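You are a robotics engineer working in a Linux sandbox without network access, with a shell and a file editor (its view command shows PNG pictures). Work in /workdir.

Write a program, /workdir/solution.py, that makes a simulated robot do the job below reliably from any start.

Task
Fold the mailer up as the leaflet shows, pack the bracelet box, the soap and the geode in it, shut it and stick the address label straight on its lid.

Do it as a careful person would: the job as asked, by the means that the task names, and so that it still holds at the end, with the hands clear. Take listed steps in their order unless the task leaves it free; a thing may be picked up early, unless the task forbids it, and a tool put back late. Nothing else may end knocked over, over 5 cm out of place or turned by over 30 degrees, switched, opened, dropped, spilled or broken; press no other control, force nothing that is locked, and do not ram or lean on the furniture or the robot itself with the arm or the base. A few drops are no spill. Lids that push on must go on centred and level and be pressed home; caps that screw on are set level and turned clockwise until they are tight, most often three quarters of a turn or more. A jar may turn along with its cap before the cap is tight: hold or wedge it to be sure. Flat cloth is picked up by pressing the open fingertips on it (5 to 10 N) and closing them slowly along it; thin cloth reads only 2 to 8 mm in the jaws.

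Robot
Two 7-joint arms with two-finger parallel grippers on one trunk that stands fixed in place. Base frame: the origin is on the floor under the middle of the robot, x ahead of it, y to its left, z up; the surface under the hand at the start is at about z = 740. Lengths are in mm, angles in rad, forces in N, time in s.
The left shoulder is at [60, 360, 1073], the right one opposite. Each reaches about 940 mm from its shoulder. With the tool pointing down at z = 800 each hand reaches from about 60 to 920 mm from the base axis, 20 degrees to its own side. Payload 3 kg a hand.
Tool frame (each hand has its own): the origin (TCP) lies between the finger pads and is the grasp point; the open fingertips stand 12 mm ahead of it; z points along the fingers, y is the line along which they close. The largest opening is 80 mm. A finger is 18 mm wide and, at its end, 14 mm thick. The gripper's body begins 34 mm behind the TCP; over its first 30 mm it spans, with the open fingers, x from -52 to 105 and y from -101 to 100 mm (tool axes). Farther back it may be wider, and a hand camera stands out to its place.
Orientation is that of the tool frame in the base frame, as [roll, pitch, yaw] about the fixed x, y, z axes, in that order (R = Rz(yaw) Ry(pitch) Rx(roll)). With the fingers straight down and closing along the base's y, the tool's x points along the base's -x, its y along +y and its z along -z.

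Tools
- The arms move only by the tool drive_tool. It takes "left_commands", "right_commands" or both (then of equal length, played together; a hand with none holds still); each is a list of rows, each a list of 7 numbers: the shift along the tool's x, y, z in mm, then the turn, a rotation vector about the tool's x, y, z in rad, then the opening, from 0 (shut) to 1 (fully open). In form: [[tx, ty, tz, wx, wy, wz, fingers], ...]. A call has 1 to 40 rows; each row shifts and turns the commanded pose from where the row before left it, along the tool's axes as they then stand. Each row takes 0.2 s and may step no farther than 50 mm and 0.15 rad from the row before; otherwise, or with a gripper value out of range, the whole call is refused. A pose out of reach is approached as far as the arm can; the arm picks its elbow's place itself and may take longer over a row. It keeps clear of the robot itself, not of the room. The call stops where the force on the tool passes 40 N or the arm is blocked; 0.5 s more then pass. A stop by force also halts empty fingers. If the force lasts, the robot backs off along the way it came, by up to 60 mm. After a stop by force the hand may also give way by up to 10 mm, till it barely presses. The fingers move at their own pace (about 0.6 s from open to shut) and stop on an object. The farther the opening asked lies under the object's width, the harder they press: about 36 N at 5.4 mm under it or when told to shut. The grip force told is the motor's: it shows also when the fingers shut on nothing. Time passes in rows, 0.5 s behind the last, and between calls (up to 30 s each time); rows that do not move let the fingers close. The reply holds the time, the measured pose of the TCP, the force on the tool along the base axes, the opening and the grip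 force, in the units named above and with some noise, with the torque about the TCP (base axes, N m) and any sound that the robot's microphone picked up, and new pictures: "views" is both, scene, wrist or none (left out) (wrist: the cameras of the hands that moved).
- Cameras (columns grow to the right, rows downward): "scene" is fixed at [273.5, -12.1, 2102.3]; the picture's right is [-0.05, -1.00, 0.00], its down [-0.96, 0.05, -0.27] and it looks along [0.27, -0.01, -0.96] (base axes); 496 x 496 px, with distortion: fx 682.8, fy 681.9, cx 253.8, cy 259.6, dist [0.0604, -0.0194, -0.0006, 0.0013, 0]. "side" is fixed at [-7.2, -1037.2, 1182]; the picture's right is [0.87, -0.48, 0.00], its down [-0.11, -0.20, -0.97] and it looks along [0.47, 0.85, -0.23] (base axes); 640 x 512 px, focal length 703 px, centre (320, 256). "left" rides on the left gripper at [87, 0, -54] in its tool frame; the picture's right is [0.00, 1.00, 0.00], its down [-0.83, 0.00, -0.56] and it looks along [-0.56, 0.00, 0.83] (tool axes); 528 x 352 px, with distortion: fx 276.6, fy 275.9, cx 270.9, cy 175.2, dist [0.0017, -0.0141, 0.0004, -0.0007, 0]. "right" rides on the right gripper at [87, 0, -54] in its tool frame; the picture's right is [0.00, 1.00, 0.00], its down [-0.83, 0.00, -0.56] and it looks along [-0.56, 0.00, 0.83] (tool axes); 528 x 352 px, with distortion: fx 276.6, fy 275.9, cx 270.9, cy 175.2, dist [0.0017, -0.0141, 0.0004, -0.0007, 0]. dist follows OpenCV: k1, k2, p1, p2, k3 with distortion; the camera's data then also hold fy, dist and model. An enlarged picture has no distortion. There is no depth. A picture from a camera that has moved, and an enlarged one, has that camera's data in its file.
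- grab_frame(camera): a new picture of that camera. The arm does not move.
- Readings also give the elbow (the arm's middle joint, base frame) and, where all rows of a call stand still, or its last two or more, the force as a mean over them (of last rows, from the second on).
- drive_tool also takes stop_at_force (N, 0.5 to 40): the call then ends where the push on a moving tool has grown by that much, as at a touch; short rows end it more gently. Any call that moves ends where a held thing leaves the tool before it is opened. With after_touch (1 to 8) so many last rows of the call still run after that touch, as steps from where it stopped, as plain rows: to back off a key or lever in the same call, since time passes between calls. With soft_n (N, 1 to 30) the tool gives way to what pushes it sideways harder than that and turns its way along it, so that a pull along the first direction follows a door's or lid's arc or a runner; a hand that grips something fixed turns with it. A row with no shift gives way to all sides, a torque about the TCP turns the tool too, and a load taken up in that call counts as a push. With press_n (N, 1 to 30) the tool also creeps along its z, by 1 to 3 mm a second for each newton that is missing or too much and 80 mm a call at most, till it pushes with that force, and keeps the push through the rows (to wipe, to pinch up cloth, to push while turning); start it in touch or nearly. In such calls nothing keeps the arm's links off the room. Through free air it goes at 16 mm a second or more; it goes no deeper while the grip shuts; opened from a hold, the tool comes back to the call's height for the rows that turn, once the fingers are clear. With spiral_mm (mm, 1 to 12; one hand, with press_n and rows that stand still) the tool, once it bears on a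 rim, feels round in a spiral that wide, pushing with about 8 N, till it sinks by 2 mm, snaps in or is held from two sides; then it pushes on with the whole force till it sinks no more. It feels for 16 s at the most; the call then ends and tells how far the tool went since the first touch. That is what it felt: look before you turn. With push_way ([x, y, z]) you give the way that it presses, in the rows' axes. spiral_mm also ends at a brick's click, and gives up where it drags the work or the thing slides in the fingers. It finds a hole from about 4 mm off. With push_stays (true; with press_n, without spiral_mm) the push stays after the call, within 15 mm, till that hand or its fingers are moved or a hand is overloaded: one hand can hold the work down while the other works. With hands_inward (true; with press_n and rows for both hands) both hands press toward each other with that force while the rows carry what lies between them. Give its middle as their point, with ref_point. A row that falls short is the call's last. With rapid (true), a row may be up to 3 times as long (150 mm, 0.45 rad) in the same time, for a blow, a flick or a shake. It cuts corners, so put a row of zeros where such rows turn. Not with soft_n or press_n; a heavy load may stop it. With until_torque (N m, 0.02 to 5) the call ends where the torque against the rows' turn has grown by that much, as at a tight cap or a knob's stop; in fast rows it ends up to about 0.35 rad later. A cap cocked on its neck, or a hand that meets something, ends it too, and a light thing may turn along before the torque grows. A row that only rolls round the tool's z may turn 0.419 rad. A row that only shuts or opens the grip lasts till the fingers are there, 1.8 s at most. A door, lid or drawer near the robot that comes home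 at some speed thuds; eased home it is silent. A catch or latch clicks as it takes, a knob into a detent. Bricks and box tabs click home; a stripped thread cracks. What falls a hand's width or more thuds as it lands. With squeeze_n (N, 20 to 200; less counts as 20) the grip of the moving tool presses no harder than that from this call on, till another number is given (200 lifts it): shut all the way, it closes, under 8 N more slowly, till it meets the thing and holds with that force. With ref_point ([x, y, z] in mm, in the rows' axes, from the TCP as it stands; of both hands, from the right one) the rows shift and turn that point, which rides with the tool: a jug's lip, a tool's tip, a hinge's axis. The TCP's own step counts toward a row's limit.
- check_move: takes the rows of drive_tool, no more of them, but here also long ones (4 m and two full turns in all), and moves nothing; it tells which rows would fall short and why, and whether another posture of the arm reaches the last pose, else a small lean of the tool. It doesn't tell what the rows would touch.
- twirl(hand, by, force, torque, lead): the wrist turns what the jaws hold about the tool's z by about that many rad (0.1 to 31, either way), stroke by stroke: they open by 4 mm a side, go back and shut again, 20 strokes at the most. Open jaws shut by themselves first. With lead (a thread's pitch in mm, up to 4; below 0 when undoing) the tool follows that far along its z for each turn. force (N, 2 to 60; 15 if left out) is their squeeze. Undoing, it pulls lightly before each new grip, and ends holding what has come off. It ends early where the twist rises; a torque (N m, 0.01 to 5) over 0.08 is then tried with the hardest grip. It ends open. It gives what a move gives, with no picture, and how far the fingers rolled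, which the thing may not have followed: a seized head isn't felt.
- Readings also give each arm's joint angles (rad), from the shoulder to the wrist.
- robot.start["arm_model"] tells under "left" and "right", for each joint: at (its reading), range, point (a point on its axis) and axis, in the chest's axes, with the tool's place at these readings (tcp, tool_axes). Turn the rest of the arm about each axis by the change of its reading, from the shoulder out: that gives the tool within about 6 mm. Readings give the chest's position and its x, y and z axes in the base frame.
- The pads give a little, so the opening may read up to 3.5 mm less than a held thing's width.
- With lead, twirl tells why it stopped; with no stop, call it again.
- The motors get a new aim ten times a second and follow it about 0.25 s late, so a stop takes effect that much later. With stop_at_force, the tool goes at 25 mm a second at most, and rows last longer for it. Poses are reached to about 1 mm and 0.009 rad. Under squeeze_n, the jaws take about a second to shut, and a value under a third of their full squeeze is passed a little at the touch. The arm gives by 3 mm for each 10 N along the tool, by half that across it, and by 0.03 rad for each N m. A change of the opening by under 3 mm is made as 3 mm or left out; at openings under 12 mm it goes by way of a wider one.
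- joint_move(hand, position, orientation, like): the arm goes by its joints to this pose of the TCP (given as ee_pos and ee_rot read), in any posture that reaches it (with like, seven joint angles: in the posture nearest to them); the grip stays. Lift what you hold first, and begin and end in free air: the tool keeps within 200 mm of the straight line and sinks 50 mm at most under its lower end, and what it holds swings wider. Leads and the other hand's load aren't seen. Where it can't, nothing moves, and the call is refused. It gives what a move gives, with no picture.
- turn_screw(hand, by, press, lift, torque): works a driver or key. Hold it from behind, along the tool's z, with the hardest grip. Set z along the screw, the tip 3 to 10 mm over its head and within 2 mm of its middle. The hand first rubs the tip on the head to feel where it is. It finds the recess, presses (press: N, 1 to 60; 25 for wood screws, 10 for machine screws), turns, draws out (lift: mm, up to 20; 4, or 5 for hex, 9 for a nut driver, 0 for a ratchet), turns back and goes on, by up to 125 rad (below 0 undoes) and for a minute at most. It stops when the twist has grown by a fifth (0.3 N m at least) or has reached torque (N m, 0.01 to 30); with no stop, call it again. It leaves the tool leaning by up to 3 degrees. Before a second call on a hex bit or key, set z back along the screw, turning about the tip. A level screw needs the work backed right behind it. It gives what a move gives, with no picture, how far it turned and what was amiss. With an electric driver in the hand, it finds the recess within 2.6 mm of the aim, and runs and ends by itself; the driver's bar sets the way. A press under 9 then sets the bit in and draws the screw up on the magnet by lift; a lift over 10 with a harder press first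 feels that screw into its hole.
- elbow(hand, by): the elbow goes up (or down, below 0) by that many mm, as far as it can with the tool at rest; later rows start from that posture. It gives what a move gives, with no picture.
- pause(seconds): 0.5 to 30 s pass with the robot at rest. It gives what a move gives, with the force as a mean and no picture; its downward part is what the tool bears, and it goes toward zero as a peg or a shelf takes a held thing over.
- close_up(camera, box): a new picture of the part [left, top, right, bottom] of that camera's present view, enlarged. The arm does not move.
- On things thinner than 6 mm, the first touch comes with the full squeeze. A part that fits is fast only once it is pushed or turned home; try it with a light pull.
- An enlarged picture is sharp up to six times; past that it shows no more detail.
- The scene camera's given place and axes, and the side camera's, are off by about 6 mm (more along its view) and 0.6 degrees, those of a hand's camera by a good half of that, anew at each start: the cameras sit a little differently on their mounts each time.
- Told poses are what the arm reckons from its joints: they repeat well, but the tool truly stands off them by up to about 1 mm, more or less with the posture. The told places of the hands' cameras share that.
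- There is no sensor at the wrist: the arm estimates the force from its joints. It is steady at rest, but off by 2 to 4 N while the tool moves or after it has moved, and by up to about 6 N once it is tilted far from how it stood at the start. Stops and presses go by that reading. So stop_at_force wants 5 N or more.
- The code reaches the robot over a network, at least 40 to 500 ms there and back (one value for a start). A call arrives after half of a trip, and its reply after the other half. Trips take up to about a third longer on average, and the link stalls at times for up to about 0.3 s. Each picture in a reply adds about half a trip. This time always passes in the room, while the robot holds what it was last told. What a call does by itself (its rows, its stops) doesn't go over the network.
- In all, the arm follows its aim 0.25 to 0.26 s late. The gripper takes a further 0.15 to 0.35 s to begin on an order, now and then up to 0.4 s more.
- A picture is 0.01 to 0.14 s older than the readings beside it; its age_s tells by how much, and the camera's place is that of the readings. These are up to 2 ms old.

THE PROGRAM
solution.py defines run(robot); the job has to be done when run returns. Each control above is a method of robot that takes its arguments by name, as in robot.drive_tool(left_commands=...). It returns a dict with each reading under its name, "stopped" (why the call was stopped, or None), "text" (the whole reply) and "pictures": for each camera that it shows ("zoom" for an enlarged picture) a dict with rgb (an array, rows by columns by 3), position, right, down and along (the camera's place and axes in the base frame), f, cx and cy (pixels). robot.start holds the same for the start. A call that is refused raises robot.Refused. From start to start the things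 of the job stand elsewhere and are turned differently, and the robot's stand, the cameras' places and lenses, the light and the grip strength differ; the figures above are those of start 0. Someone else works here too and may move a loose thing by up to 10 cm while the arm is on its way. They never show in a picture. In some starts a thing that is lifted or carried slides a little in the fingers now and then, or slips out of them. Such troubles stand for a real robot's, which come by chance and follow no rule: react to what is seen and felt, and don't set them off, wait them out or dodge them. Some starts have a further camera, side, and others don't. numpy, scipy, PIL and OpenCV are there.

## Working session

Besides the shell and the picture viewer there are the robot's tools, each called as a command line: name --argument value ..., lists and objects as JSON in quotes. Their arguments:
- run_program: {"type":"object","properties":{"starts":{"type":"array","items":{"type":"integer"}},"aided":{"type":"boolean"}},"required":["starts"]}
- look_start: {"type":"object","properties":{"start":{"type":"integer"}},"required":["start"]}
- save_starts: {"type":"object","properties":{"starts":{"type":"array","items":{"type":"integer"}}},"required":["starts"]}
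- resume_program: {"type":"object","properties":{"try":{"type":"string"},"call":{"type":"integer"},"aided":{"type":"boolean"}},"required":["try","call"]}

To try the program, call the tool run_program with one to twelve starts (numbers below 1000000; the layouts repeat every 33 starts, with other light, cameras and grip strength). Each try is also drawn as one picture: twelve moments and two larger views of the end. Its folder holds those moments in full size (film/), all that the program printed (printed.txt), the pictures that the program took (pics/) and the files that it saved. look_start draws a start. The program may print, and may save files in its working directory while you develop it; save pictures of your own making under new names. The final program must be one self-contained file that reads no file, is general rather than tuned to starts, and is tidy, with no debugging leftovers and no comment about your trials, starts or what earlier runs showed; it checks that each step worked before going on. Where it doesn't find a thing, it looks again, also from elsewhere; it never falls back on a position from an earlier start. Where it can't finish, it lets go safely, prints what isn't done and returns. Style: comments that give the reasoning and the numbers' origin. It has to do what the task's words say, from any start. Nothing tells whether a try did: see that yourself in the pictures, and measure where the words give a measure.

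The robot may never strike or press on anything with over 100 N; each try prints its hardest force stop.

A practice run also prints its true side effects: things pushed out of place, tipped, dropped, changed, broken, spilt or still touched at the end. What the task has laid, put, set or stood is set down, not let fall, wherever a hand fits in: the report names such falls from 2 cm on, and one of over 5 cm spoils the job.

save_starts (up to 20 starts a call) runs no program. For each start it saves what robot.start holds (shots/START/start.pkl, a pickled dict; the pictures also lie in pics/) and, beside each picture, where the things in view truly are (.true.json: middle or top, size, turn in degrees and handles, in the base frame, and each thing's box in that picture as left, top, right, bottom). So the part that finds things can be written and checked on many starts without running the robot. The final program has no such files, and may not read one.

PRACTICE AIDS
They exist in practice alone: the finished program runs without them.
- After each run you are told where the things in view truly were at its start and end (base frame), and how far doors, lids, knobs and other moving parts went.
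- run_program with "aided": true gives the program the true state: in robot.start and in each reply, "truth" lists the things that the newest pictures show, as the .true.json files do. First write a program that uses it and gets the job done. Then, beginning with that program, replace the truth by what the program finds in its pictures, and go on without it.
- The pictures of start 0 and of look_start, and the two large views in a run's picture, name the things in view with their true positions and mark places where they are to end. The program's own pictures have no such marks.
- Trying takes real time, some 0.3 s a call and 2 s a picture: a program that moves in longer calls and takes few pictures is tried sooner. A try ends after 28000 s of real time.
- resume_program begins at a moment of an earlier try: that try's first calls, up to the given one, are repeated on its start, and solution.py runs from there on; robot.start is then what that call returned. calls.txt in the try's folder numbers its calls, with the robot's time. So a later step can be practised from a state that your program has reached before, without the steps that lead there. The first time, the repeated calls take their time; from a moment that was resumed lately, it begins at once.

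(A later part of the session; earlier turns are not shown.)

```bash
cd /workdir && cat src/d_plan.py
```

```text
# ---------------------------------------------------------------- hand poses in the mailer's frame

LID_CREASE = np.array([54., 59.])       # (v, z) of the lid's crease once the back wall stands
LID_TOP, WALL_TOP = 60.5, 61.
EARS = {1: 'back ear', -1: 'front ear'}
FLAP = ('outer', 'top', 'inner')        # the parts of a side wall
EAR_CORNER = (114.3, 107.7)             # on the flat blank; the highest point of an ear whose wall leans out
PALM = 46.5                             # from the fingertips
LID_LENGTH, TUCK_LENGTH, WALL_LENGTH = 104., 51.3, 57.5
SQUEEZE_JAWS = {'left': 0., 'right': 80.}
LABEL_PLACE = np.array([10., 2.])       # the leaflet shows the label a little right of the lid's middle
LABEL_ON_LID = flat(*LABEL_PLACE, 90, LID_TOP)


def holding(v, toward, lean):
    """Open fingertips on the flat card at v, the hand leant out of the way toward +v or -v."""
    return tip([0, v, CARD], down(90 * toward, 90 * toward, lean), x=8)


def underneath(v, z, toward, lean):
    """The upper edge of open fingertips at (v, z), reaching in under a panel from +v or -v."""
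    return tip([0, v, z], down(90 * toward, 90 * toward, lean), x=-8)


def at_edge(crease, way, length, angle, push):
    """The flat outer side of an open finger against the cut edge of a panel that stands at `angle`, aimed `push` into it."""
    radius = length - push
    point = [25, crease + way * (radius * cos(angle) + .9 * sin(angle)), CARD / 2 + radius * sin(angle) - .9 * cos(angle)]
    return finger_edge(point, down(180), [0, -way], 80)


def under_front(angle, lean, overlap, length=WALL_LENGTH):
    """Fingers under the front wall, `overlap` past its edge."""
    edge = np.array([-54 - length * cos(angle) - 1.5 * sin(angle), 1.5 + length * sin(angle) - 1.5 * cos(angle)])
    slope = max(angle, 90 - lean)
    return underneath(*(edge + overlap * np.array([cos(slope), -sin(slope)])), -1, lean)


def under_back(angle, radius, most=50):
    """Fingers at an angle and radius about the back wall's crease, leant as far as the camera clears the table."""
    height = radius * sin(angle)
    return underneath(54 + radius * cos(angle), height, 1, min(most, ramp(height, 11, 24, 45, 43, 58, 50)))


def behind_ear(s, angle, gap=0.):
    """Closed fingers behind the back ear on side s, leant so as to dodge the lid's wing.

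    They rise with the ear: on a level path they would swing the wall forward, and with it the wing against the hand.
    Leant farther toward the robot, the hand would line up with its forearm, and the wrist could flip."""
    camera, lean_to, lean, z, offset = (np.interp(angle, (0, 45, 90, 135), values) for values in (
        (-55, -68, -82, -90), (-18, -14, -22, -45), (43, 37, 24, 15), (31, 39, 42, 26), (21, 16, 15, 15)))
    if s < 0:
        camera, lean_to = 180 - camera, 180 - lean_to
    u, v = np.array([90, 54 + .14 * z]) + 38 * unit(-angle) + (offset + gap) * unit(90 - angle)
    return tip([s * u, v, z], down(camera, lean_to, lean))


def astride_ear(s, angle):
    """Fingers astride the front ear on side s, near its tip so that they clear the wall when it is overfolded.

    They hold the wall 5 degrees off square, which keeps the ear's lower edge off the base."""
    way = 90 - s * (90 - angle)
    return pose([s * 90, -54, CARD / 2], rotation([5, 0, 0])) @ tip([*(38 * unit(way)), 32.5], down(way + 180))


def on_side(s, u, v, z):
    """Fingertips that press down on side s, the hand turned and leant to leave room for the other one."""
    return tip([s * u, v, z], down(90 - 90 * s, 90 - 90 * s, 8))


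def beside_flap(s, u, z, lean=0., opening=80., v=0.):
    """The inward finger's outer edge at (u, z) on side s, the hand leant outward."""
    return finger_edge([s * u, v, z], down(-90, 90 - 90 * s, lean), [-s, 0], opening)


def past_flap_tip(outer, top, inner, overlap, lean):
    """(u, z) of a finger that lies against a side flap with these folds, `overlap` past its tip."""
    total = outer + top + inner
    return (np.array([93, 1.5]) + 58 * unit(outer) + 7 * unit(outer + top) + 55.2 * unit(total)
            + 1.5 * unit(total - 90) - overlap * unit(max(total, 90 - lean)))


def at_wing(s, angle, gap=0.):
    """Closed fingers, coming from the side, with their corner 37 mm out on a wing of the upright lid."""
    radius = ramp(angle, 0, 36, 30, 30, 60, 26, 90, 27, 120, 36, 150, 41)
    offset = ramp(angle, 0, 15.5, 30, 14, 60, 9, 90, 3, 120, 9, 150, 14) + gap
    point = np.array([81.3, 56]) + radius * unit(-angle) + offset * unit(90 - angle)
    return tip([s * point[0], point[1], 122], down(90 - 90 * s, 90 - 90 * s, 70))


def astride_nose(rise, tuck, opening=None, lean=None):
    """One fingertip on the lid, which stands `rise` over shut, and one on the tuck flap. Also gives the opening."""
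    def way(angle):
        return unit(180 - angle)
    on_lid = LID_CREASE + 75 * way(rise) + 1.5 * way(rise + 90)
    on_tuck = LID_CREASE + LID_LENGTH * way(rise) + 22 * way(rise - tuck) + 1.5 * way(rise - tuck + 90)
    opening = np.linalg.norm(on_lid - on_tuck) if opening is None else opening
    lean = bearing(on_lid - on_tuck) if lean is None else lean
    return tip([0, *(on_lid - opening / 2 * unit(lean))], down(180, -90, lean)), opening


def at_label(skew, back, z, lean=52):
    """In the label's frame: the right hand at its near right corner, turned `skew` from its length toward the robot.

    19 mm before the feeder the lower finger clears the peel bar; leant 52 degrees the hand clears the table."""
    return tip([*([-19, -30] + back * unit(-90 - skew)), z], down(180 - skew, -90 - skew, lean))


def laying_label(skew, height, back=0.):
    """The right hand with the label's corner `height` over the lid and its far end at its place."""
    free = np.array([76, -42]) @ unit(-skew)        # how far the label stands out of the fingers
    corner = LABEL_PLACE + [32, -19] + (np.sqrt(free ** 2 - height ** 2) - free + back) * unit(-skew)
    return tip([*corner, LID_TOP + height], down(-90 - skew, -skew, 59))


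# ---------------------------------------------------------------- where to work

def stance(poses, outline):
    return np.vstack([balls_at(P, opening) for P, opening in poses] + [np.c_[outline, np.zeros(len(outline))]])


# The farthest that hands and card stand out while the front and back walls are folded (lid to the left) ...
WALL_STANCE = stance([(at_edge(-54, -1, WALL_LENGTH, 0, -8), 80), (under_front(17, 26, 8, 72), 80),
                      (under_front(70, 35, 10, 75), 80), (at_edge(215.5, 1, TUCK_LENGTH, 0, -8), 80),
                      (underneath(285, 12, 1, 24), 80)], BLANK_POINTS)
# ... while the ears and side walls are (lid away from the robot), with the circle that the flaps sweep in the turn to there ...
SIDE_STANCE = stance([(P, opening) for s in SIDE for P, opening in (
    (moved(behind_ear(s, 0, 16), [25 * s, 0, 0]), 0), (behind_ear(s, 45), 0), (beside_flap(s, 224, 0), 80),
    (beside_flap(s, 225, 52, 15, v=-14), 80))],
    [[*(222 * unit(a)), 0] for a in (*range(-10, 110, 6), *range(170, 290, 6))])
# ... and while the box is packed, shut and labelled.
LID_STANCE = stance([(moved(at_wing(s, angle, 15), [u * s, 0, 0]), 0) for s in SIDE for angle in (0, 80) for u in (0, 45)]
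                    + [(laying_label(0, 18, back), 13) for back in (0, 50)],
                    [[135 * s, v, 0] for s in SIDE for v in (-75, 110)])


def stance_gap(room, balls, frame):
    return (room.fixed_gaps(apply(frame, balls[:, :3])) - balls[:, 3]).min()


def work_place(room, balls, yaw, liked_y, ys):
    """The place on the table, within both arms' reach, that leaves the stance the most room."""
    nearest = max(470., room.edge + 75)
    liked_x = np.clip(room.edge + 130, 520, 570)

    def worth(place):
        gap = stance_gap(room, balls, flat(*place, yaw))
        return min(gap, 20) + .25 * min(gap, 45) - .05 * abs(place[0] - liked_x) - .04 * abs(place[1] - liked_y)
    x, y = max(((x, y) for x in np.arange(nearest, max(nearest, 610) + 1, 10) for y in ys), key=worth)
    return {'x': x, 'y': float(y), 'yaw': float(yaw)}


def squeezes(sector):
    """Pairs of points on opposite edges (right hand's, left hand's) for a blank turned near `sector`."""
    if sector % 180:
        pairs = [((u, v), (-u, v)) for u, v in ((139.2, 78), (213.2, 0), (130.4, 175), (139.2, -78))]
    else:
        pairs = [((s * a, -111.5), (s * b, v)) for a, b, v in ((28, 28, 266.8), (50, 106, 202)) for s in SIDE]
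    return [pair if sector in (-90, 0) else pair[::-1] for pair in pairs]


def squeezing(pair, push):
    """Both hands' poses with a finger's flat side on the table against each of a pair of edges.

    The right hand reaches over the card with open jaws and uses its outer finger: that keeps its body off the feeder.
    Both lean a little, since a fingertip that comes down flat jars the arm."""
    across = bearing(np.subtract(pair[1], pair[0]))
    return {'right': tip([*(pair[0] + push * unit(across)), .7], down(across + 90, across + 180, 3), y=-40),
            'left': tip([*(pair[1] - push * unit(across)), 0], down(across + 90, across + 180, 2), y=-14)}


def squeeze_stance(pair):
    return stance([(P, SQUEEZE_JAWS[hand]) for hand, P in squeezing(pair, -9).items()], BLANK_POINTS[::2])


def between(a, b, count):
    """Frames of a blank that slides and turns about its centre of area from state a to state b."""
    centre = np.array([0, 60., 0])
    start, end = (apply(frame_of(state), centre) for state in (a, b))
    turn = wrap(b['yaw'] - a['yaw'])
    return [flat(*(start + t * (end - start))[:2], a['yaw'] + t * turn) @ pose(-centre) for t in np.linspace(0, 1, count)]


def slide_cost(room, frames, pair, mind_goods):
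    balls = squeeze_stance(pair)
    points = np.array([apply(frame, balls[:, :3]) for frame in frames])
    gaps = np.minimum(room.fixed_gaps(points), room.goods_gaps(points)) if mind_goods else room.fixed_gaps(points)
    margins = [(gaps - balls[:, 3]).min(1), np.array([apply(frame, [0, 60, 0])[0] for frame in frames]) - room.edge - 35]
    for (hand, P), point in zip(squeezing(pair, -9).items(), pair):
        finger = np.array([apply(frame, [*point, 0])[0] for frame in frames])
        middle = np.array([(frame @ P)[:2, 3] for frame in frames])
        # Fingers stay on the table, in front of the trunk and within the 814 mm that an upright hand reaches.
        margins += [finger - room.edge + 5, middle[:, 0] - 310, 800 - np.linalg.norm(middle - SHOULDER[hand], axis=1)]
    margins = np.array(margins)
    return (np.maximum(30 - margins, 0) ** 2 + 30 * np.maximum(6 - margins, 0) ** 2).sum(0).mean()


def plan_slides(room, start, goal, mind_goods=True):
    """Slides (pair of edges, end state) that take the flat blank to the goal, a quarter turn at most each."""
    yaw = wrap(start['yaw'])
    sign = int(np.sign(yaw))
    sectors = [sign * turn for turn in range(90 * int(np.ceil(max(abs(yaw) - 58, 0) / 90)), -1, -90)]

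    def leg(a, b, sector, count):
        frames = between(a, b, count)
        cost, pair = min((slide_cost(room, frames, pair, mind_goods) + 10 * rank, pair)
                         for rank, pair in enumerate(squeezes(sector)))
        return cost + .002 * ((a['x'] - b['x']) ** 2 + (a['y'] - b['y']) ** 2), pair

    ways = [(0., start, [])]
    for sector in sectors:
        stops = [goal]
        if sector:
            stops = [{'x': x, 'y': y, 'yaw': sector - sign * turn} for turn in (35, 45, 55)
                     for x in room.edge + np.arange(60, 320, 30) for y in np.arange(-160., 240, 30)]
            stops = sorted(stops, key=lambda stop: leg(stop, stop, sector, 1)[0] + leg(stop, stop, sector - sign * 90, 1)[0] + .001 * sum(
                (stop[k] - end[k]) ** 2 for k in 'xy' for end in (start, goal)))[:14]
        reached = []
        for stop in stops:
            options = [(cost, slides, leg(at, stop, sector, 9)) for cost, at, slides in ways]
            cost, slides, (more, pair) = min(options, key=lambda option: option[0] + option[2][0])
            reached.append((cost + more, stop, slides + [(pair, stop)]))
        ways = reached
    return ways[0][2]


def work_places(room):
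    """Where the walls, the sides and the lid are folded. The feeder and the room's other things decide."""
    return {'walls': work_place(room, WALL_STANCE, 0, -70, range(-130, 150, 10)),
            'sides': work_place(room, SIDE_STANCE, -90, 30, range(-30, 210, 10)),
            'lid': work_place(room, LID_STANCE, -90, 30, range(-30, 210, 10))}


def ground_in_use(room, slides, places):
    """Distance of each place of the room's grid from where card or a low part of a hand will pass."""
    used = np.zeros(room.GRID.shape[:2], np.uint8)

    def mark(frame, balls):
        cells = (apply(frame, balls[:, :3])[:, 1::-1] - room.GRID[0, 0, 1::-1]) / room.CELL
        cv2.fillConvexPoly(used, cv2.convexHull(np.int32(cells[balls[:, 3] == 0])), 1)
        for cell, ball in zip(cells, balls):
            if ball[2] - ball[3] < 32:
                cv2.circle(used, tuple(int(c) for c in cell), int(ball[3] / room.CELL + 1), 1, -1)
    at = room.mailer
    mark(frame_of(at), stance([], BLANK_POINTS))
    for pair, stop in slides:
        for frame in between(at, stop, 9):
            mark(frame, squeeze_stance(pair))
        at = stop
    for place, balls in zip(places.values(), (WALL_STANCE, SIDE_STANCE, LID_STANCE)):
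        mark(frame_of(place), balls)
    return ndimage.distance_transform_edt(used == 0) * room.CELL


def parking_place(room, name, near, in_use):
    """Bare table out of the work's way, well within the left arm's reach and clear of the other goods."""
    points = room.GRID
    reach = np.linalg.norm(points[..., :2] - SHOULDER['left'], axis=-1)
    radius = np.hypot(*GOODS[name][:2]) / 2
    margin = np.minimum.reduce([
        in_use - radius, room.fixed_gaps(points) - 100, room.goods_gaps(points, name) - radius - 15,
        points[..., 0] - room.edge - radius + 10, 780 - reach, points[..., 0] - 330])
    worth = np.minimum(margin, 30) - .01 * np.linalg.norm(points[..., :2] - near, axis=-1)
    return points[np.unravel_index(np.argmax(worth), worth.shape)][:2]
```

```bash
cd /workdir && cat dev/places.py && time python3 dev/places.py $(seq 0 29) > /tmp/places_before.txt; cat /tmp/places_before.txt
```

```text
# stance gaps at the work places of all saved layouts
__name__='x'
exec(open('/workdir/dev/plan_test.py').read())
for s in map(int,sys.argv[1:]):
    try: room=room_of(s)
    except Exception as e: print(s,'?',repr(e)); continue
    PL=work_places(room); clutter=room.clutter
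    out=[]
    for (k,p),b in zip(PL.items(),(WALL_STANCE,SIDE_STANCE,LID_STANCE)):
        room.clutter=clutter; g=stance_gap(room,b,frame_of(p)); room.clutter=None; gf=stance_gap(room,b,frame_of(p))
        out.append(f"{k} {p['x']:.0f},{p['y']:.0f} gap {g:.0f}/{gf:.0f}")
    print(s,'edge',room.edge,'label',room.label[:2,3].astype(int),int(bearing(room.label[:,0])),*out,sep='  ')
0  edge  435.0  label  [ 613 -336]  -2  walls 560,50 gap 51/51  sides 520,80 gap 48/48  lid 560,60 gap 50/50
1  edge  445.0  label  [ 671 -230]  -31  walls 520,-10 gap 45/45  sides 560,170 gap 39/39  lid 520,90 gap 40/40
2  edge  500.0  label  [ 732 -325]  29  walls 575,-50 gap 49/49  sides 575,70 gap 44/44  lid 575,50 gap 49/49
3  edge  400.0  label  [ 691 -420]  37  walls 525,-70 gap 84/84  sides 525,30 gap 88/88  lid 525,30 gap 79/79
4  edge  345.0  label  [ 394 -357]  10  walls 490,40 gap 45/45  sides 500,140 gap 23/27  lid 510,40 gap 51/51
5  edge  345.0  label  [ 607 -365]  0  walls 490,-70 gap 45/45  sides 510,50 gap 49/49  lid 520,30 gap 48/48
6  edge  410.0  label  [ 523 -281]  -1  walls 535,100 gap 47/47  sides 545,200 gap 29/29  lid 535,110 gap 46/46
7  edge  390.0  label  [ 480 -433]  -28  walls 520,-70 gap 45/45  sides 520,70 gap 49/49  lid 520,30 gap 77/86
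8  edge  450.0  label  [ 522 -299]  -12  walls 565,70 gap 46/46  sides 585,190 gap 44/44  lid 575,70 gap 46/46
9  edge  395.0  label  [ 578 -220]  9  walls 480,140 gap 44/44  sides 470,190 gap 45/45  lid 520,180 gap 47/47
10  edge  450.0  label  [ 742 -193]  -39  walls 545,-40 gap 44/44  sides 545,130 gap 45/45  lid 535,30 gap 47/47
11  edge  450.0  label  [ 495 -317]  -6  walls 565,60 gap 52/52  sides 575,160 gap 31/31  lid 565,60 gap 46/51
12  edge  340.0  label  [ 597 -401]  9  walls 520,-30 gap 44/44  sides 500,30 gap 44/44  lid 520,30 gap 67/67
13  edge  495.0  label  [ 699 -288]  -22  walls 570,-10 gap 47/47  sides 570,120 gap 48/48  lid 570,90 gap 44/44
14  edge  435.0  label  [ 412 -292]  13  walls 580,30 gap 44/44  sides 590,120 gap 30/30  lid 600,50 gap 45/45
15  edge  340.0  label  [ 591 -388]  31  walls 520,-10 gap 49/49  sides 520,80 gap 46/46  lid 520,40 gap 50/50
16  edge  450.0  label  [ 648 -287]  7  walls 525,10 gap 44/44  sides 545,130 gap 49/49  lid 565,110 gap 49/49
17  edge  495.0  label  [ 752 -299]  6  walls 570,-70 gap 53/53  sides 570,90 gap 47/47  lid 570,30 gap 47/47
18  edge  395.0  label  [ 558 -315]  0  walls 520,70 gap 50/50  sides 470,90 gap 41/41  lid 520,80 gap 48/48
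19  edge  385.0  label  [ 688 -344]  17  walls 520,-70 gap 52/52  sides 520,50 gap 47/47  lid 520,30 gap 50/50
20  edge  460.0  label  [ 501 -211]  -6  walls 575,140 gap 26/26  sides 605,200 gap -17/-17  lid 575,160 gap 46/46
21  edge  530.0  label  [ 481 -299]  25  walls 605,100 gap 47/47  sides 605,200 gap 17/17  lid 605,120 gap 50/50
22  edge  410.0  label  [ 462 -374]  38  walls 545,50 gap 47/47  sides 605,130 gap 45/45  lid 535,60 gap 47/47
23  edge  450.0  label  [ 586 -420]  -8  walls 575,-40 gap 46/46  sides 565,80 gap 48/48  lid 565,30 gap 71/71
24  edge  450.0  label  [ 720 -297]  16  walls 535,-70 gap 47/47  sides 565,100 gap 44/44  lid 525,30 gap 51/51
25  edge  485.0  label  [ 527 -385]  34  walls 570,50 gap 45/45  sides 570,160 gap 47/47  lid 570,50 gap 45/45
26  edge  445.0  label  [ 686 -245]  7  walls 560,50 gap 47/47  sides 570,170 gap 51/51  lid 570,150 gap 51/51
27  edge  470.0  label  [ 618 -333]  -14  walls 565,50 gap 48/48  sides 545,110 gap 46/46  lid 565,60 gap 50/50
28  edge  360.0  label  [ 538 -344]  24  walls 520,50 gap 45/45  sides 520,150 gap 44/44  lid 520,90 gap 46/46
29  edge  445.0  label  [ 493 -380]  5  walls 570,10 gap 46/46  sides 570,120 gap 42/42  lid 570,30 gap 64/64
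real	0m5.986s
user	0m5.167s
sys	0m0.800s
```

```bash
cd /workdir && cat src/e_steps.py | sed -n 1,470p
```

```text
# ---------------------------------------------------------------- the job

# Where each good is set down (u, v), how high the fingertips then are, and whether it is held across its length.
# The knuckles must stay 3 mm off the side walls, the hand's body over them, and the fingers over the bracelet box.
PACKING = {'bracelet box': (-24., 3., 20.5, False), 'soap': (22., 28., 25., True), 'geode': (25., -18., 25., True)}
PACKING_LEAN = 12.                      # toward the robot, so that the hand stays off the open lid
SIDE_VIEW = (105, 46, 420)
LOW_VIEW = (90, 32, 330)                # shows a lid that stands ajar
ROLLING_ELBOWS = 100.                   # the hands work farther apart on the side walls than on the others
TOUCH = 8.                              # N, twice the error of the force reading in motion
SEATED = 1.9                            # tabs that miss their slots keep a wall 2.4 mm up; the arm's reading errs by 1 mm
GOODS_GRIP = 20.                        # N, the least there is: the bracelet box is a light carton


class Job:
    """The steps of the leaflet.

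    A crease springs back to about 0.6 of the angle it was held at for five seconds, so whatever is to stand
    square is folded to 140 degrees or more. The box weighs little and follows any finger that slides on it,
    so one hand holds it while the other folds, or the two push against each other."""

    def __init__(self, robot):
        self.robot = robot
        self.room = Room()
        self.arms = Arms(robot, self.room)
        self.cameras = {name: Camera(name) for name in ('scene', *HANDS)}
        self.overview = self.places = self.in_use = self.skew = None
        self.others = []                # what the mailer's state would be if the last moves have failed
        self.carried = None             # the good in the left hand and its pose in the tool frame
        self.loose = set()              # the creases whose angles are followed in the pictures
        self.creased = set()            # the ears that have been overfolded for the full time

    # ------------------------------------------------------------ looking

    def frame(self):
        return frame_of(self.room.mailer)

    def angle(self, name):
        return self.room.mailer.get(name, 0.)

    def is_at(self, place, distance, turn):
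        x, y, yaw = (self.room.mailer[key] - value for key, value in self.places[place].items())
        return np.hypot(x, y) < distance and abs(wrap(yaw)) < turn

    def expect(self, changes):
        """Notes what a move should have done. The next look weighs that against the state before it."""
        self.others = self.others or [self.room.mailer]
        self.room.mailer = {**self.room.mailer, **changes}
        self.loose |= set(changes) & set(PANELS)

    def view(self, camera, around=None):
        """A new picture; for the scene camera, of the 700 mm around a place if one is given."""
        if around is None:
            picture = self.robot.grab_frame(camera=camera)['pictures'][camera]
        else:
            pixel, depth = self.overview.project(around)
            size = np.array(self.overview.shape[::-1]) - 1
            half = min(350 * self.overview.focal[0] / depth, size.min() / 2)
            pixel = np.clip(pixel, half, size - half)
            picture = self.robot.close_up(camera=camera, box=[int(c) for c in (*pixel - half, *pixel + half)])['pictures']['zoom']
        return View(picture, self.cameras[camera], np.vstack([self.arms.balls(hand, False) for hand in HANDS]))

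    def stand_by(self, **places):
        """Takes hands to where their cameras see the mailer: bearing on the hand's own side, elevation, distance."""
        target = middle_of(self.room.mailer) * [1, 1, 0] + [0, 0, TABLE + 45]
        self.arms.travel({hand: camera_pose(hand, target, OUTWARD[hand] * turn, *rest) for hand, (turn, *rest) in places.items()},
                         {hand: 80. for hand in places if self.arms.load[hand] is None})
        for hand in places:
            self.arms.straighten(hand)

    def look(self, hands=HANDS, held=False, also=None):
        """Measures the mailer anew. Where the other hand holds it, only its folds can have changed."""
        spread = {name: 3. if name.endswith('top') else 12. for name in sorted(self.loose)}     # a wall's top is too narrow to see
        spread.update({} if held else {'x': 12., 'y': 12., 'yaw': 5.})
        more = []
        if also:
            self.stand_by(**dict.fromkeys(hands, also))
            more = [self.view(hand) for hand in hands]
        for place in (SIDE_VIEW, (125, 52, 420), (85, 56, 420)):
            self.stand_by(**dict.fromkeys(hands, place))
            views = [self.view('scene', middle_of(self.room.mailer))] + [self.view(hand) for hand in hands] + more
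            guesses = [self.room.mailer] + self.others
            if not self.loose:
                guesses += filter(None, [find_blank(views)])
            state = follow(views, guesses, spread)
            if state:
                self.room.mailer, self.others = state, []
                return views
        raise Trouble('the mailer is not seen as it should be')

    def scan(self):
        """Pictures of the whole table, each set from elsewhere than the last."""
        for x, y, turn in ((430, 330, 180), (420, 180, 200), (520, 470, 150), (600, 260, 180)):
            self.arms.travel({hand: tip([x, OUTWARD[hand] * y, TABLE + 320], down(OUTWARD[hand] * turn)) for hand in HANDS},
                             dict.fromkeys(HANDS, 80.))
            yield [self.view(camera) for camera in self.cameras]

    def note_good(self, name, views):
        place = spot_good(views, name)
        if place is not None:
            seen = [frame for frame in (measure_good(view, name, place) for view in views[::-1]) if frame is not None]
            self.room.goods[name] = seen[0] if seen else flat(*place, 0)
        return place is not None

    def survey(self, attempt):
        """Finds everything, and corrects the cameras' places on the flat blank, seen from several sides."""
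        room, cameras = self.room, list(self.cameras.values())
        spread = {'x': 20., 'y': 20., 'yaw': 5.}
        for views in self.scan():
            self.overview = views[0]
            blank = find_blank(views)
            if blank:
                break
        else:
            raise Trouble('the mailer is not found')
        room.mailer = fit_edges(views, blank, spread, cameras)[0]
        far, aside, near, behind = (90, 38, 470), (70, 45, 430), (140, 58, 230), (180, 66, 420)
        for left, right in ((behind, far), (near, aside), (far, behind), (aside, near), (SIDE_VIEW, SIDE_VIEW)):
            self.stand_by(left=left, right=right)
            views += [self.view(hand) for hand in HANDS]
        views.append(self.view('scene'))
        room.mailer = fit_edges(views, room.mailer, spread, cameras)[0]
        if min(agreement([view], room.mailer) for view in views[3:]) < .85:
            raise Trouble('the mailer moved while it was being measured')
        scans = self.scan()
        while True:
            labels = [label for label in map(find_label, views) if label is not None]
            if all([self.note_good(name, views) for name in GOODS]) and labels:
                break
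            more = next(scans, None)
            if more is None:
                raise Trouble('not all of the goods and the label are found')
            views += more
        room.label = max(labels, key=lambda a: sum(np.linalg.norm((a - b)[:2, 3]) < 25 for b in labels))      # most views agree on it
        room.chart(views)
        self.places = work_places(room)
        return True

    # ------------------------------------------------------------ the goods

    def grasp_of(self, name, good, packing):
        """The pose and opening with the most room around the fingers."""
        lengthwise = packing and PACKING[name][3]
        arm = good[:2, 3] - SHOULDER['left']
        lean = ramp(np.linalg.norm(arm), 770, 0, 815, 8, 900, 28)       # leaning back gains reach
        options = []
        for camera in bearing(good[:, int(lengthwise)]) + np.array([90, 270]):
            R = down(camera, camera, PACKING_LEAN) if packing and not self.in_box(good) else down(camera, bearing(-arm), lean)
            P = tip([*good[:2, 3], TABLE + (17.5 if self.in_box(good) else 9)], R)
            for spare in (22, 12):
                opening = min(80., GOODS[name][lengthwise] + spare)
                balls = balls_at(P, opening)
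                gap = (np.minimum(self.room.goods_gaps(balls[:, :3], name), self.room.fixed_gaps(balls[:, :3])) - balls[:, 3]).min()
                options.append((min(gap, 6) + spare / 10 - max(abs(wrap(camera - 170)) - 80, 0), P, opening))
        return max(options, key=lambda option: option[0])[1:]

    def in_box(self, good):
        u, v = (np.linalg.inv(self.frame()) @ good)[:2, 3]
        return self.angle('front') > 45 and abs(u) < 85 and abs(v) < 53

    def seek_good(self, name):
        for views in self.scan():
            if self.note_good(name, views):
                return
        raise Trouble(f'the {name} is not found')

    def sight(self, name, packing):
        """Follows a good with the left hand till its camera has it straight below, and gives the good's pose."""
        room = self.room
        if name not in room.goods:
            self.seek_good(name)
        for height in (120, 120, 150, 100, 170):
            thought = room.goods[name]
            self.arms.travel({'left': raised(self.grasp_of(name, thought, packing)[0], height + 60 * self.in_box(thought))}, {'left': 80.})
            good = measure_good(self.view('left'), name, thought[:2, 3])
            if good is None:
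                self.seek_good(name)
                continue
            room.goods[name] = good
            if np.linalg.norm(good[:2, 3] - thought[:2, 3]) < 15 and abs(wrap(bearing(good[:, 0]) - bearing(thought[:, 0]), -90, 180)) < 35:
                return good
        raise Trouble(f'the {name} is not seen well enough to be taken')

    def take(self, name, packing):
        """Picks a good up with the left hand. It may be moved meanwhile, so the last look is from just over it."""
        room, arms = self.room, self.arms
        for _ in range(2):
            good = self.sight(name, packing)
            grasp, opening = self.grasp_of(name, good, packing)
            del room.goods[name]
            arms.travel({'left': raised(grasp, 70 if self.in_box(good) else 35)}, {'left': opening})
            last = spot_good([self.view('left')], name)
            if last is not None and np.linalg.norm(last - good[:2, 3]) < 12:
                break
            room.goods[name] = good
        room.goods.pop(name, None)
        arms.move({'left': grasp}, 5, stop_at_force=TOUCH)
        arms.grip('left', 0., squeeze_n=GOODS_GRIP)
        if not GOODS[name][0] - 8 < arms.opening('left') < GOODS[name][1] + 8:
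            arms.grip('left', opening)
            raise Trouble(f'the {name} is not in the jaws')
        held = np.linalg.inv(grasp) @ good
        self.carried = name, held
        arms.load['left'] = np.c_[apply(held, [[0, s * (GOODS[name][1] / 2 - 22), 14] for s in SIDE]), [28, 28]]
        arms.move({'left': raised(grasp, 75 if self.in_box(good) else 50)})

    def put(self, path, early):
        """Brings the carried good down along the path, or till it touches, and opens the jaws just enough.

        A good that has slid down in the fingers touches sooner. More than `early` mm sooner, it has met something else."""
        arms, above = self.arms, self.arms.aim['left'][2, 3]
        if self.has_slipped():
            raise Trouble(f'the {self.carried[0]} slipped out of the fingers')
        try:
            arms.move({'left': path}, 5, stop_at_force=TOUCH)
        except Knock:
            if arms.pose('left')[2, 3] > path[-1][2, 3] + early:
                raise
        arms.load['left'] = self.carried = None
        arms.grip('left', arms.opening('left') + 8)
        arms.move({'left': raised(arms.aim['left'], above - arms.aim['left'][2, 3])})

    def has_slipped(self):
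        return self.arms.opening('left') < GOODS[self.carried[0]][0] - 8

    def park(self):
        """Sets the carried good down out of the way, turned so that the hand can take it again with its camera toward the robot."""
        (name, held), arms = self.carried, self.arms
        spot = parking_place(self.room, name, arms.pose('left')[:2, 3], self.in_use)
        yaws = (0, 180) if PACKING[name][3] else (90, -90)
        place = min((flat(*spot, yaw) for yaw in yaws), key=lambda frame: (frame @ np.linalg.inv(held))[:2, 0] @ unit(-45))
        arms.travel({'left': raised(place @ np.linalg.inv(held), 40)})
        self.put([raised(place @ np.linalg.inv(held), 1)], 25)
        self.room.goods[name] = place

    def clear_ground(self, attempt):
        """Moves the goods that lie on the blank, in the way of the folding or at the end of the arm's reach."""
        room = self.room
        self.in_use = ground_in_use(room, plan_slides(room, room.mailer, self.places['walls'], False), self.places)
        for name in sorted(GOODS, key=lambda name: -room.goods[name][1, 3] if name in room.goods else -1e4):
            if name not in room.goods:
                self.seek_good(name)
            place = room.goods[name][:2, 3]
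            cell = tuple(np.rint((place - room.GRID[0, 0, :2]) / room.CELL).astype(int))
            if self.in_use[cell] < np.hypot(*GOODS[name][:2]) / 2 + 12 or np.linalg.norm(place - SHOULDER['left']) > 765:
                self.take(name, False)
                self.park()
        self.look()
        return True

    def lies_well(self, name, good):
        """Whether a good is in the box and clear of where the lid's wings and tuck flap come down."""
        short, long, _ = GOODS[name]
        outline = [[short / 2 * cos(a), long / 2 * sin(a), 0] for a in range(0, 360, 15)] if name == 'geode' else [
            [s * short / 2, t * long / 2, 0] for s in SIDE for t in SIDE]
        u, v, _ = apply(np.linalg.inv(self.frame()) @ good, outline).T
        return np.abs(u).max() < 81 and v.min() > -50 and v.max() < 60

    def pack(self, name):
        """The bracelet box goes on the left, the soap behind on the right and the geode in front of it."""
        room, arms = self.room, self.arms
        u, v, z, lengthwise = PACKING[name]
        self.stand_by(right=SIDE_VIEW)
        if name not in room.goods:
            self.seek_good(name)
        if self.lies_well(name, room.goods[name]):
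            del room.goods[name]
            return True
        self.take(name, True)
        self.look(['right'])
        M = self.frame()
        # Each comes down 4 mm nearer the front than it is to lie, clear of the wall or good behind it.
        path = [M @ tip([u, v - back, z], down(-90, -90, PACKING_LEAN)) for back in (4 * lengthwise, 0)]
        arms.travel({'left': raised(path[0], 70)})
        self.put(path, 13)              # the soap, the lowest of the goods, is 18 mm high
        if name == 'bracelet box':
            # With a finger on its left it could not be set near the wall, so it is pushed there.
            beside, there = (M @ tip([middle + GOODS[name][0] / 2 + 14, v, 17.5], down(-90)) for middle in (u + 7, -45))
            arms.travel({'left': raised(beside, 60)}, {'left': 0.})
            arms.move({'left': beside}, 5, stop_at_force=TOUCH)
            arms.move({'left': there}, 4)
            arms.move({'left': [moved(there, 5 * M[:3, 0]), raised(there, 60)]})
        arms.travel({'left': M @ tip([u, v + 25, 200], down(-90))}, {'left': 80.})
        good = measure_good(self.view('left'), name, apply(M, [u, v, 0])[:2], TABLE + CARD)
        if good is None:
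            raise Trouble(f'the {name} is not seen in the box')
        if not self.lies_well(name, good):
            room.goods[name] = good
        return name not in room.goods

    # ------------------------------------------------------------ the flat blank

    def slide_blank(self, attempt):
        """Slides the blank between the two hands until its lid lies to the left.

        Only so can the arms reach under the front wall and the lid, each from its own side."""
        room, arms = self.room, self.arms
        for _ in range(5):
            if self.is_at('walls', 10, 4):
                return True
            pair, stop = plan_slides(room, room.mailer, self.places['walls'])[0]
            M = self.frame()
            apart = {hand: M @ P for hand, P in squeezing(pair, -9).items()}
            arms.travel({hand: raised(P, 28) for hand, P in apart.items()}, SQUEEZE_JAWS)
            higher = arms.feel({hand: apart[hand] for hand, point in zip(apart, pair) if apply(M, [*point, 0])[0] > room.edge + 15})
            if max(higher.values(), default=0) > 2.2:
                raise Trouble('a finger came down on the card')

            def squeeze(frames, push, z=1.1):
                return {hand: [raised(frame @ P, z + higher.get(hand, .5)) for frame in frames]
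                        for hand, P in squeezing(pair, push).items()}
            arms.move(squeeze([M], -9))
            arms.move(squeeze([M], 2.5), 3)                 # about 4 N from each side
            frames = between(room.mailer, stop, int(abs(wrap(stop['yaw'] - room.mailer['yaw'])) / 3) + 2)
            self.expect(stop)
            arms.move(squeeze(frames, 2.5), 12)
            arms.move(squeeze(frames[-1:], -7), 4)
            arms.move(squeeze(frames[-1:], -7, 28))
            self.look()
        return False

    # ------------------------------------------------------------ front and back wall

    def hold(self, hand, place, depth, opening=80., pull=0., elbow=0.):
        """Presses the mailer on the table with about 2.3 N for each mm of depth, and pulls along v with 2 N for each mm.

        The table's friction bears only 9 N, so the pull takes up half of the push that is to come."""
        self.arms.travel({hand: raised(place, 28)}, {hand: opening}, elbow)
        self.arms.land({hand: place}, depth)
        if pull:
            self.arms.move({hand: moved(self.arms.aim[hand], pull * self.frame()[:3, 1])}, 1.5)

    def ease(self, hand, dz):
        """Aims a hand that presses at where it stands, `dz` higher."""
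        self.arms.move({hand: raised(moved(self.arms.aim[hand], self.arms.give(hand)), dz)}, 4)

    def let_go(self, hand):
        self.ease(hand, 1)
        self.arms.move({hand: raised(self.arms.aim[hand], 26)})

    def lift_edge(self, hand, crease, way, length, attempt):
        """No finger gets under flat card. So one presses on the cut edge and carries it up by friction,
        along the panel's own arc, to 46 degrees. The panel then stays some 20 degrees up."""
        arms, M = self.arms, self.frame()

        def at(angle, push):
            return M @ at_edge(crease, way, length, angle, push)
        arms.travel({hand: raised(at(0, -7), 28)}, {hand: 80.})
        M = raised(M, arms.feel({hand: raised(at(0, -7), -.6)})[hand] - .2)
        arms.move({hand: at(0, -7)})
        outward = way * M[:3, 1]
        for push in (3.5, 5, 6.5):
            arms.move({hand: at(0, push)}, 1.5)
            if arms.give(hand) @ outward > 1.5:
                break
        M = moved(M, outward * (arms.give(hand) @ outward - push))      # the edge is where the finger stopped
        push = min(4.2 + .5 * attempt, 5.2)                            # 9 N or more
        arms.move({hand: [at(angle, push) for angle in (0, 3, 7, 12, 18, 24, 30, 36, 41, 46 + 2 * attempt)]})
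        arms.pause(2)
        arms.move({hand: [at(38, push), at(30, push), at(28, -10), raised(at(28, -14), 20)]})

    def fold_front(self, attempt):
        arms, M = self.arms, self.frame()
        self.hold('left', M @ holding(10, 1, 23), 11, pull=-2, elbow=ELBOWS_OUT)
        if self.angle('front') < 14:
            self.lift_edge('right', -54, -1, WALL_LENGTH, attempt)
            self.expect({'front': 20.})
            self.look(['right'], held=True)
        if self.angle('front') >= 14:
            first = max(16.5, self.angle('front') - 10)
            arms.travel({'right': raised(M @ under_front(first, 26, 8, 74), 15)}, {'right': 80.}, ELBOWS_OUT)
            arms.move({'right': [M @ under_front(first, 26, 8, length) for length in (72, 58.5)]}, 5)
            self.expect({'front': 81.})
            arms.move({'right': [M @ under_front(angle, ramp(angle, 20, 26, 60, 35, 130, 40), ramp(angle, 20, 8, 140, 12))
                                 for angle in np.linspace(first + 6, 140, 17)]})
            arms.pause(5)
            arms.move({'right': [M @ under_front(angle, 35, 10) for angle in (130, 115, 100, 85, 70)] + [M @ under_front(62, 35, 0, 80)]})
        self.let_go('left')
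        self.look()
        return self.angle('front') > 72

    def curl_tuck(self, attempt):
        """Raises the far end of the lid so that fingers get under it on their way to the back wall."""
        self.hold('right', self.frame() @ holding(155, -1, 22), 12, pull=2)
        self.lift_edge('left', 215.5, 1, TUCK_LENGTH, attempt)
        self.expect({'tuck': 23.})
        self.let_go('right')
        self.look()
        return self.angle('tuck') > 16

    def fold_back(self, attempt):
        """Lifts the lid until the back wall's crease has taken a set, then pushes on the back wall itself.

        A finger that slides across a crease catches in it, so it lets go and starts again in between."""
        arms, M = self.arms, self.frame()

        def push(*points):
            arms.move({'left': [M @ under_back(*point) for point in points]}, 12)
        self.hold('right', M @ holding(-28, -1, 18), 12, pull=2, elbow=ELBOWS_OUT)
        if self.angle('back') < 33:
            if self.angle('back') < 12:
                arms.travel({'left': M @ underneath(287, 32, 1, 24)}, {'left': 80.}, ELBOWS_OUT)
                arms.move({'left': [M @ underneath(v, z, 1, 24) for v, z in ((276, 20), (273, 10), (260, 10))]}, 6)
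            else:
                arms.travel({'left': M @ under_back(self.angle('back') - 6, 250)}, {'left': 80.}, ELBOWS_OUT)
            angles = [angle for angle in (5, 8, 12, 18, 24, *range(32, 89, 7)) if angle > self.angle('back') - 8]
            self.expect({'back': 42., 'lid': 0., 'tuck': 22.})
            push(*((angle, ramp(angle, 5, 205, 12, 198, 30, 189, 60, 182)) for angle in angles))
            arms.pause(4)
            push(*((angle, 182) for angle in (78, 66, 54, 42, 32)), (26, 240))
            self.look(['left'], held=True)
        if self.angle('back') >= 33:
            nose = WALL_LENGTH * unit(self.angle('back')) + LID_LENGTH * unit(self.angle('back') + self.angle('lid'))
            first = min(bearing(nose) - 9, 45)
            arms.travel({'left': M @ under_back(first, 235)}, {'left': 80.}, ELBOWS_OUT)
            self.expect({'back': 74., 'lid': -22., 'tuck': 22.})
            push(*((angle, 125) for angle in np.linspace(first, 82, 8)), (84, 100, 45), (84, 72, 45), (92, 62, 45),
                 (100, 54, 45), (108, 52, 45), (116, 51, 45), (124, 50, 45), (131, 49, 42), (136, 48, 40))
            arms.pause(5)
            push(*((angle, 48, 42) for angle in (128, 115, 100, 85, 70)), (50, 70, 42), (30, 125), (22, 230))
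        self.let_go('right')
        self.look()
        return self.angle('back') > 62 and self.angle('front') > 70

    def move_box(self, place):
        """Takes the front wall as a handle and draws the box to a work place, its lid away from the robot."""
        room, arms = self.room, self.arms
        if self.is_at(place, 25, 8):
            return True
        handle = tip([25, -54, 43], down(180))       # card that covers the whole pad may cling to it when it is let go
        arms.travel({'left': rest_pose('left'), 'right': raised(self.frame() @ handle, 50)}, {'right': 60.})
        arms.move({'right': self.frame() @ handle}, 8)
        arms.grip('right', 0., squeeze_n=20)
        if arms.opening('right') < 1:
            raise Trouble('the front wall is not in the jaws')
        start, goal = room.mailer, self.places[place]
        self.expect(goal)
        turns = np.linspace(start['yaw'], goal['yaw'], int(abs(start['yaw'] - goal['yaw']) / 3) + 2)
        arms.move({'right': [flat(goal['x'], goal['y'], yaw) @ handle for yaw in turns]}, 12)
        arms.grip('right', 60.)
        arms.move({'right': raised(arms.aim['right'], 50)})
        self.look()
        return self.is_at(place, 25, 8)

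    # ------------------------------------------------------------ ears and side walls

    def hold_flap(self, s):
        self.hold(HAND_ON[s], self.frame() @ tip([s * 178, 0, CARD], down(90 - 90 * s)), 12)

    def fold_ears(self, s):
        """One hand holds the far side flap down, the other folds the two ears in."""
        self.hold_flap(-s)
        for name, fold in ((SIDE[s] + 'back ear', self.push_back_ear), (SIDE[s] + 'front ear', self.turn_front_ear)):
            if name not in self.creased or self.angle(name) < 72:
                fold(s, name)
                self.look([HAND_ON[s]])
        self.let_go(HAND_ON[-s])
        return min(self.angle(SIDE[s] + name) for name in EARS.values()) > 72

    def push_back_ear(self, s, name):
        arms, M, hand = self.arms, self.frame(), HAND_ON[s]
        first = max(0., self.angle(name) - 15)
        start = M @ behind_ear(s, first, 16)
        arms.travel({hand: moved(start, s * 25 * M[:3, 0])}, {hand: 0.})
        arms.move({hand: start})
        self.expect({name: 82.})
        arms.move({hand: [M @ behind_ear(s, angle) for angle in np.linspace(first, 140, 11)]})
        arms.pause(5)
        self.creased.add(name)
        arms.move({hand: [M @ behind_ear(s, angle) for angle in (125, 110, 95, 80, 65)]})
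```

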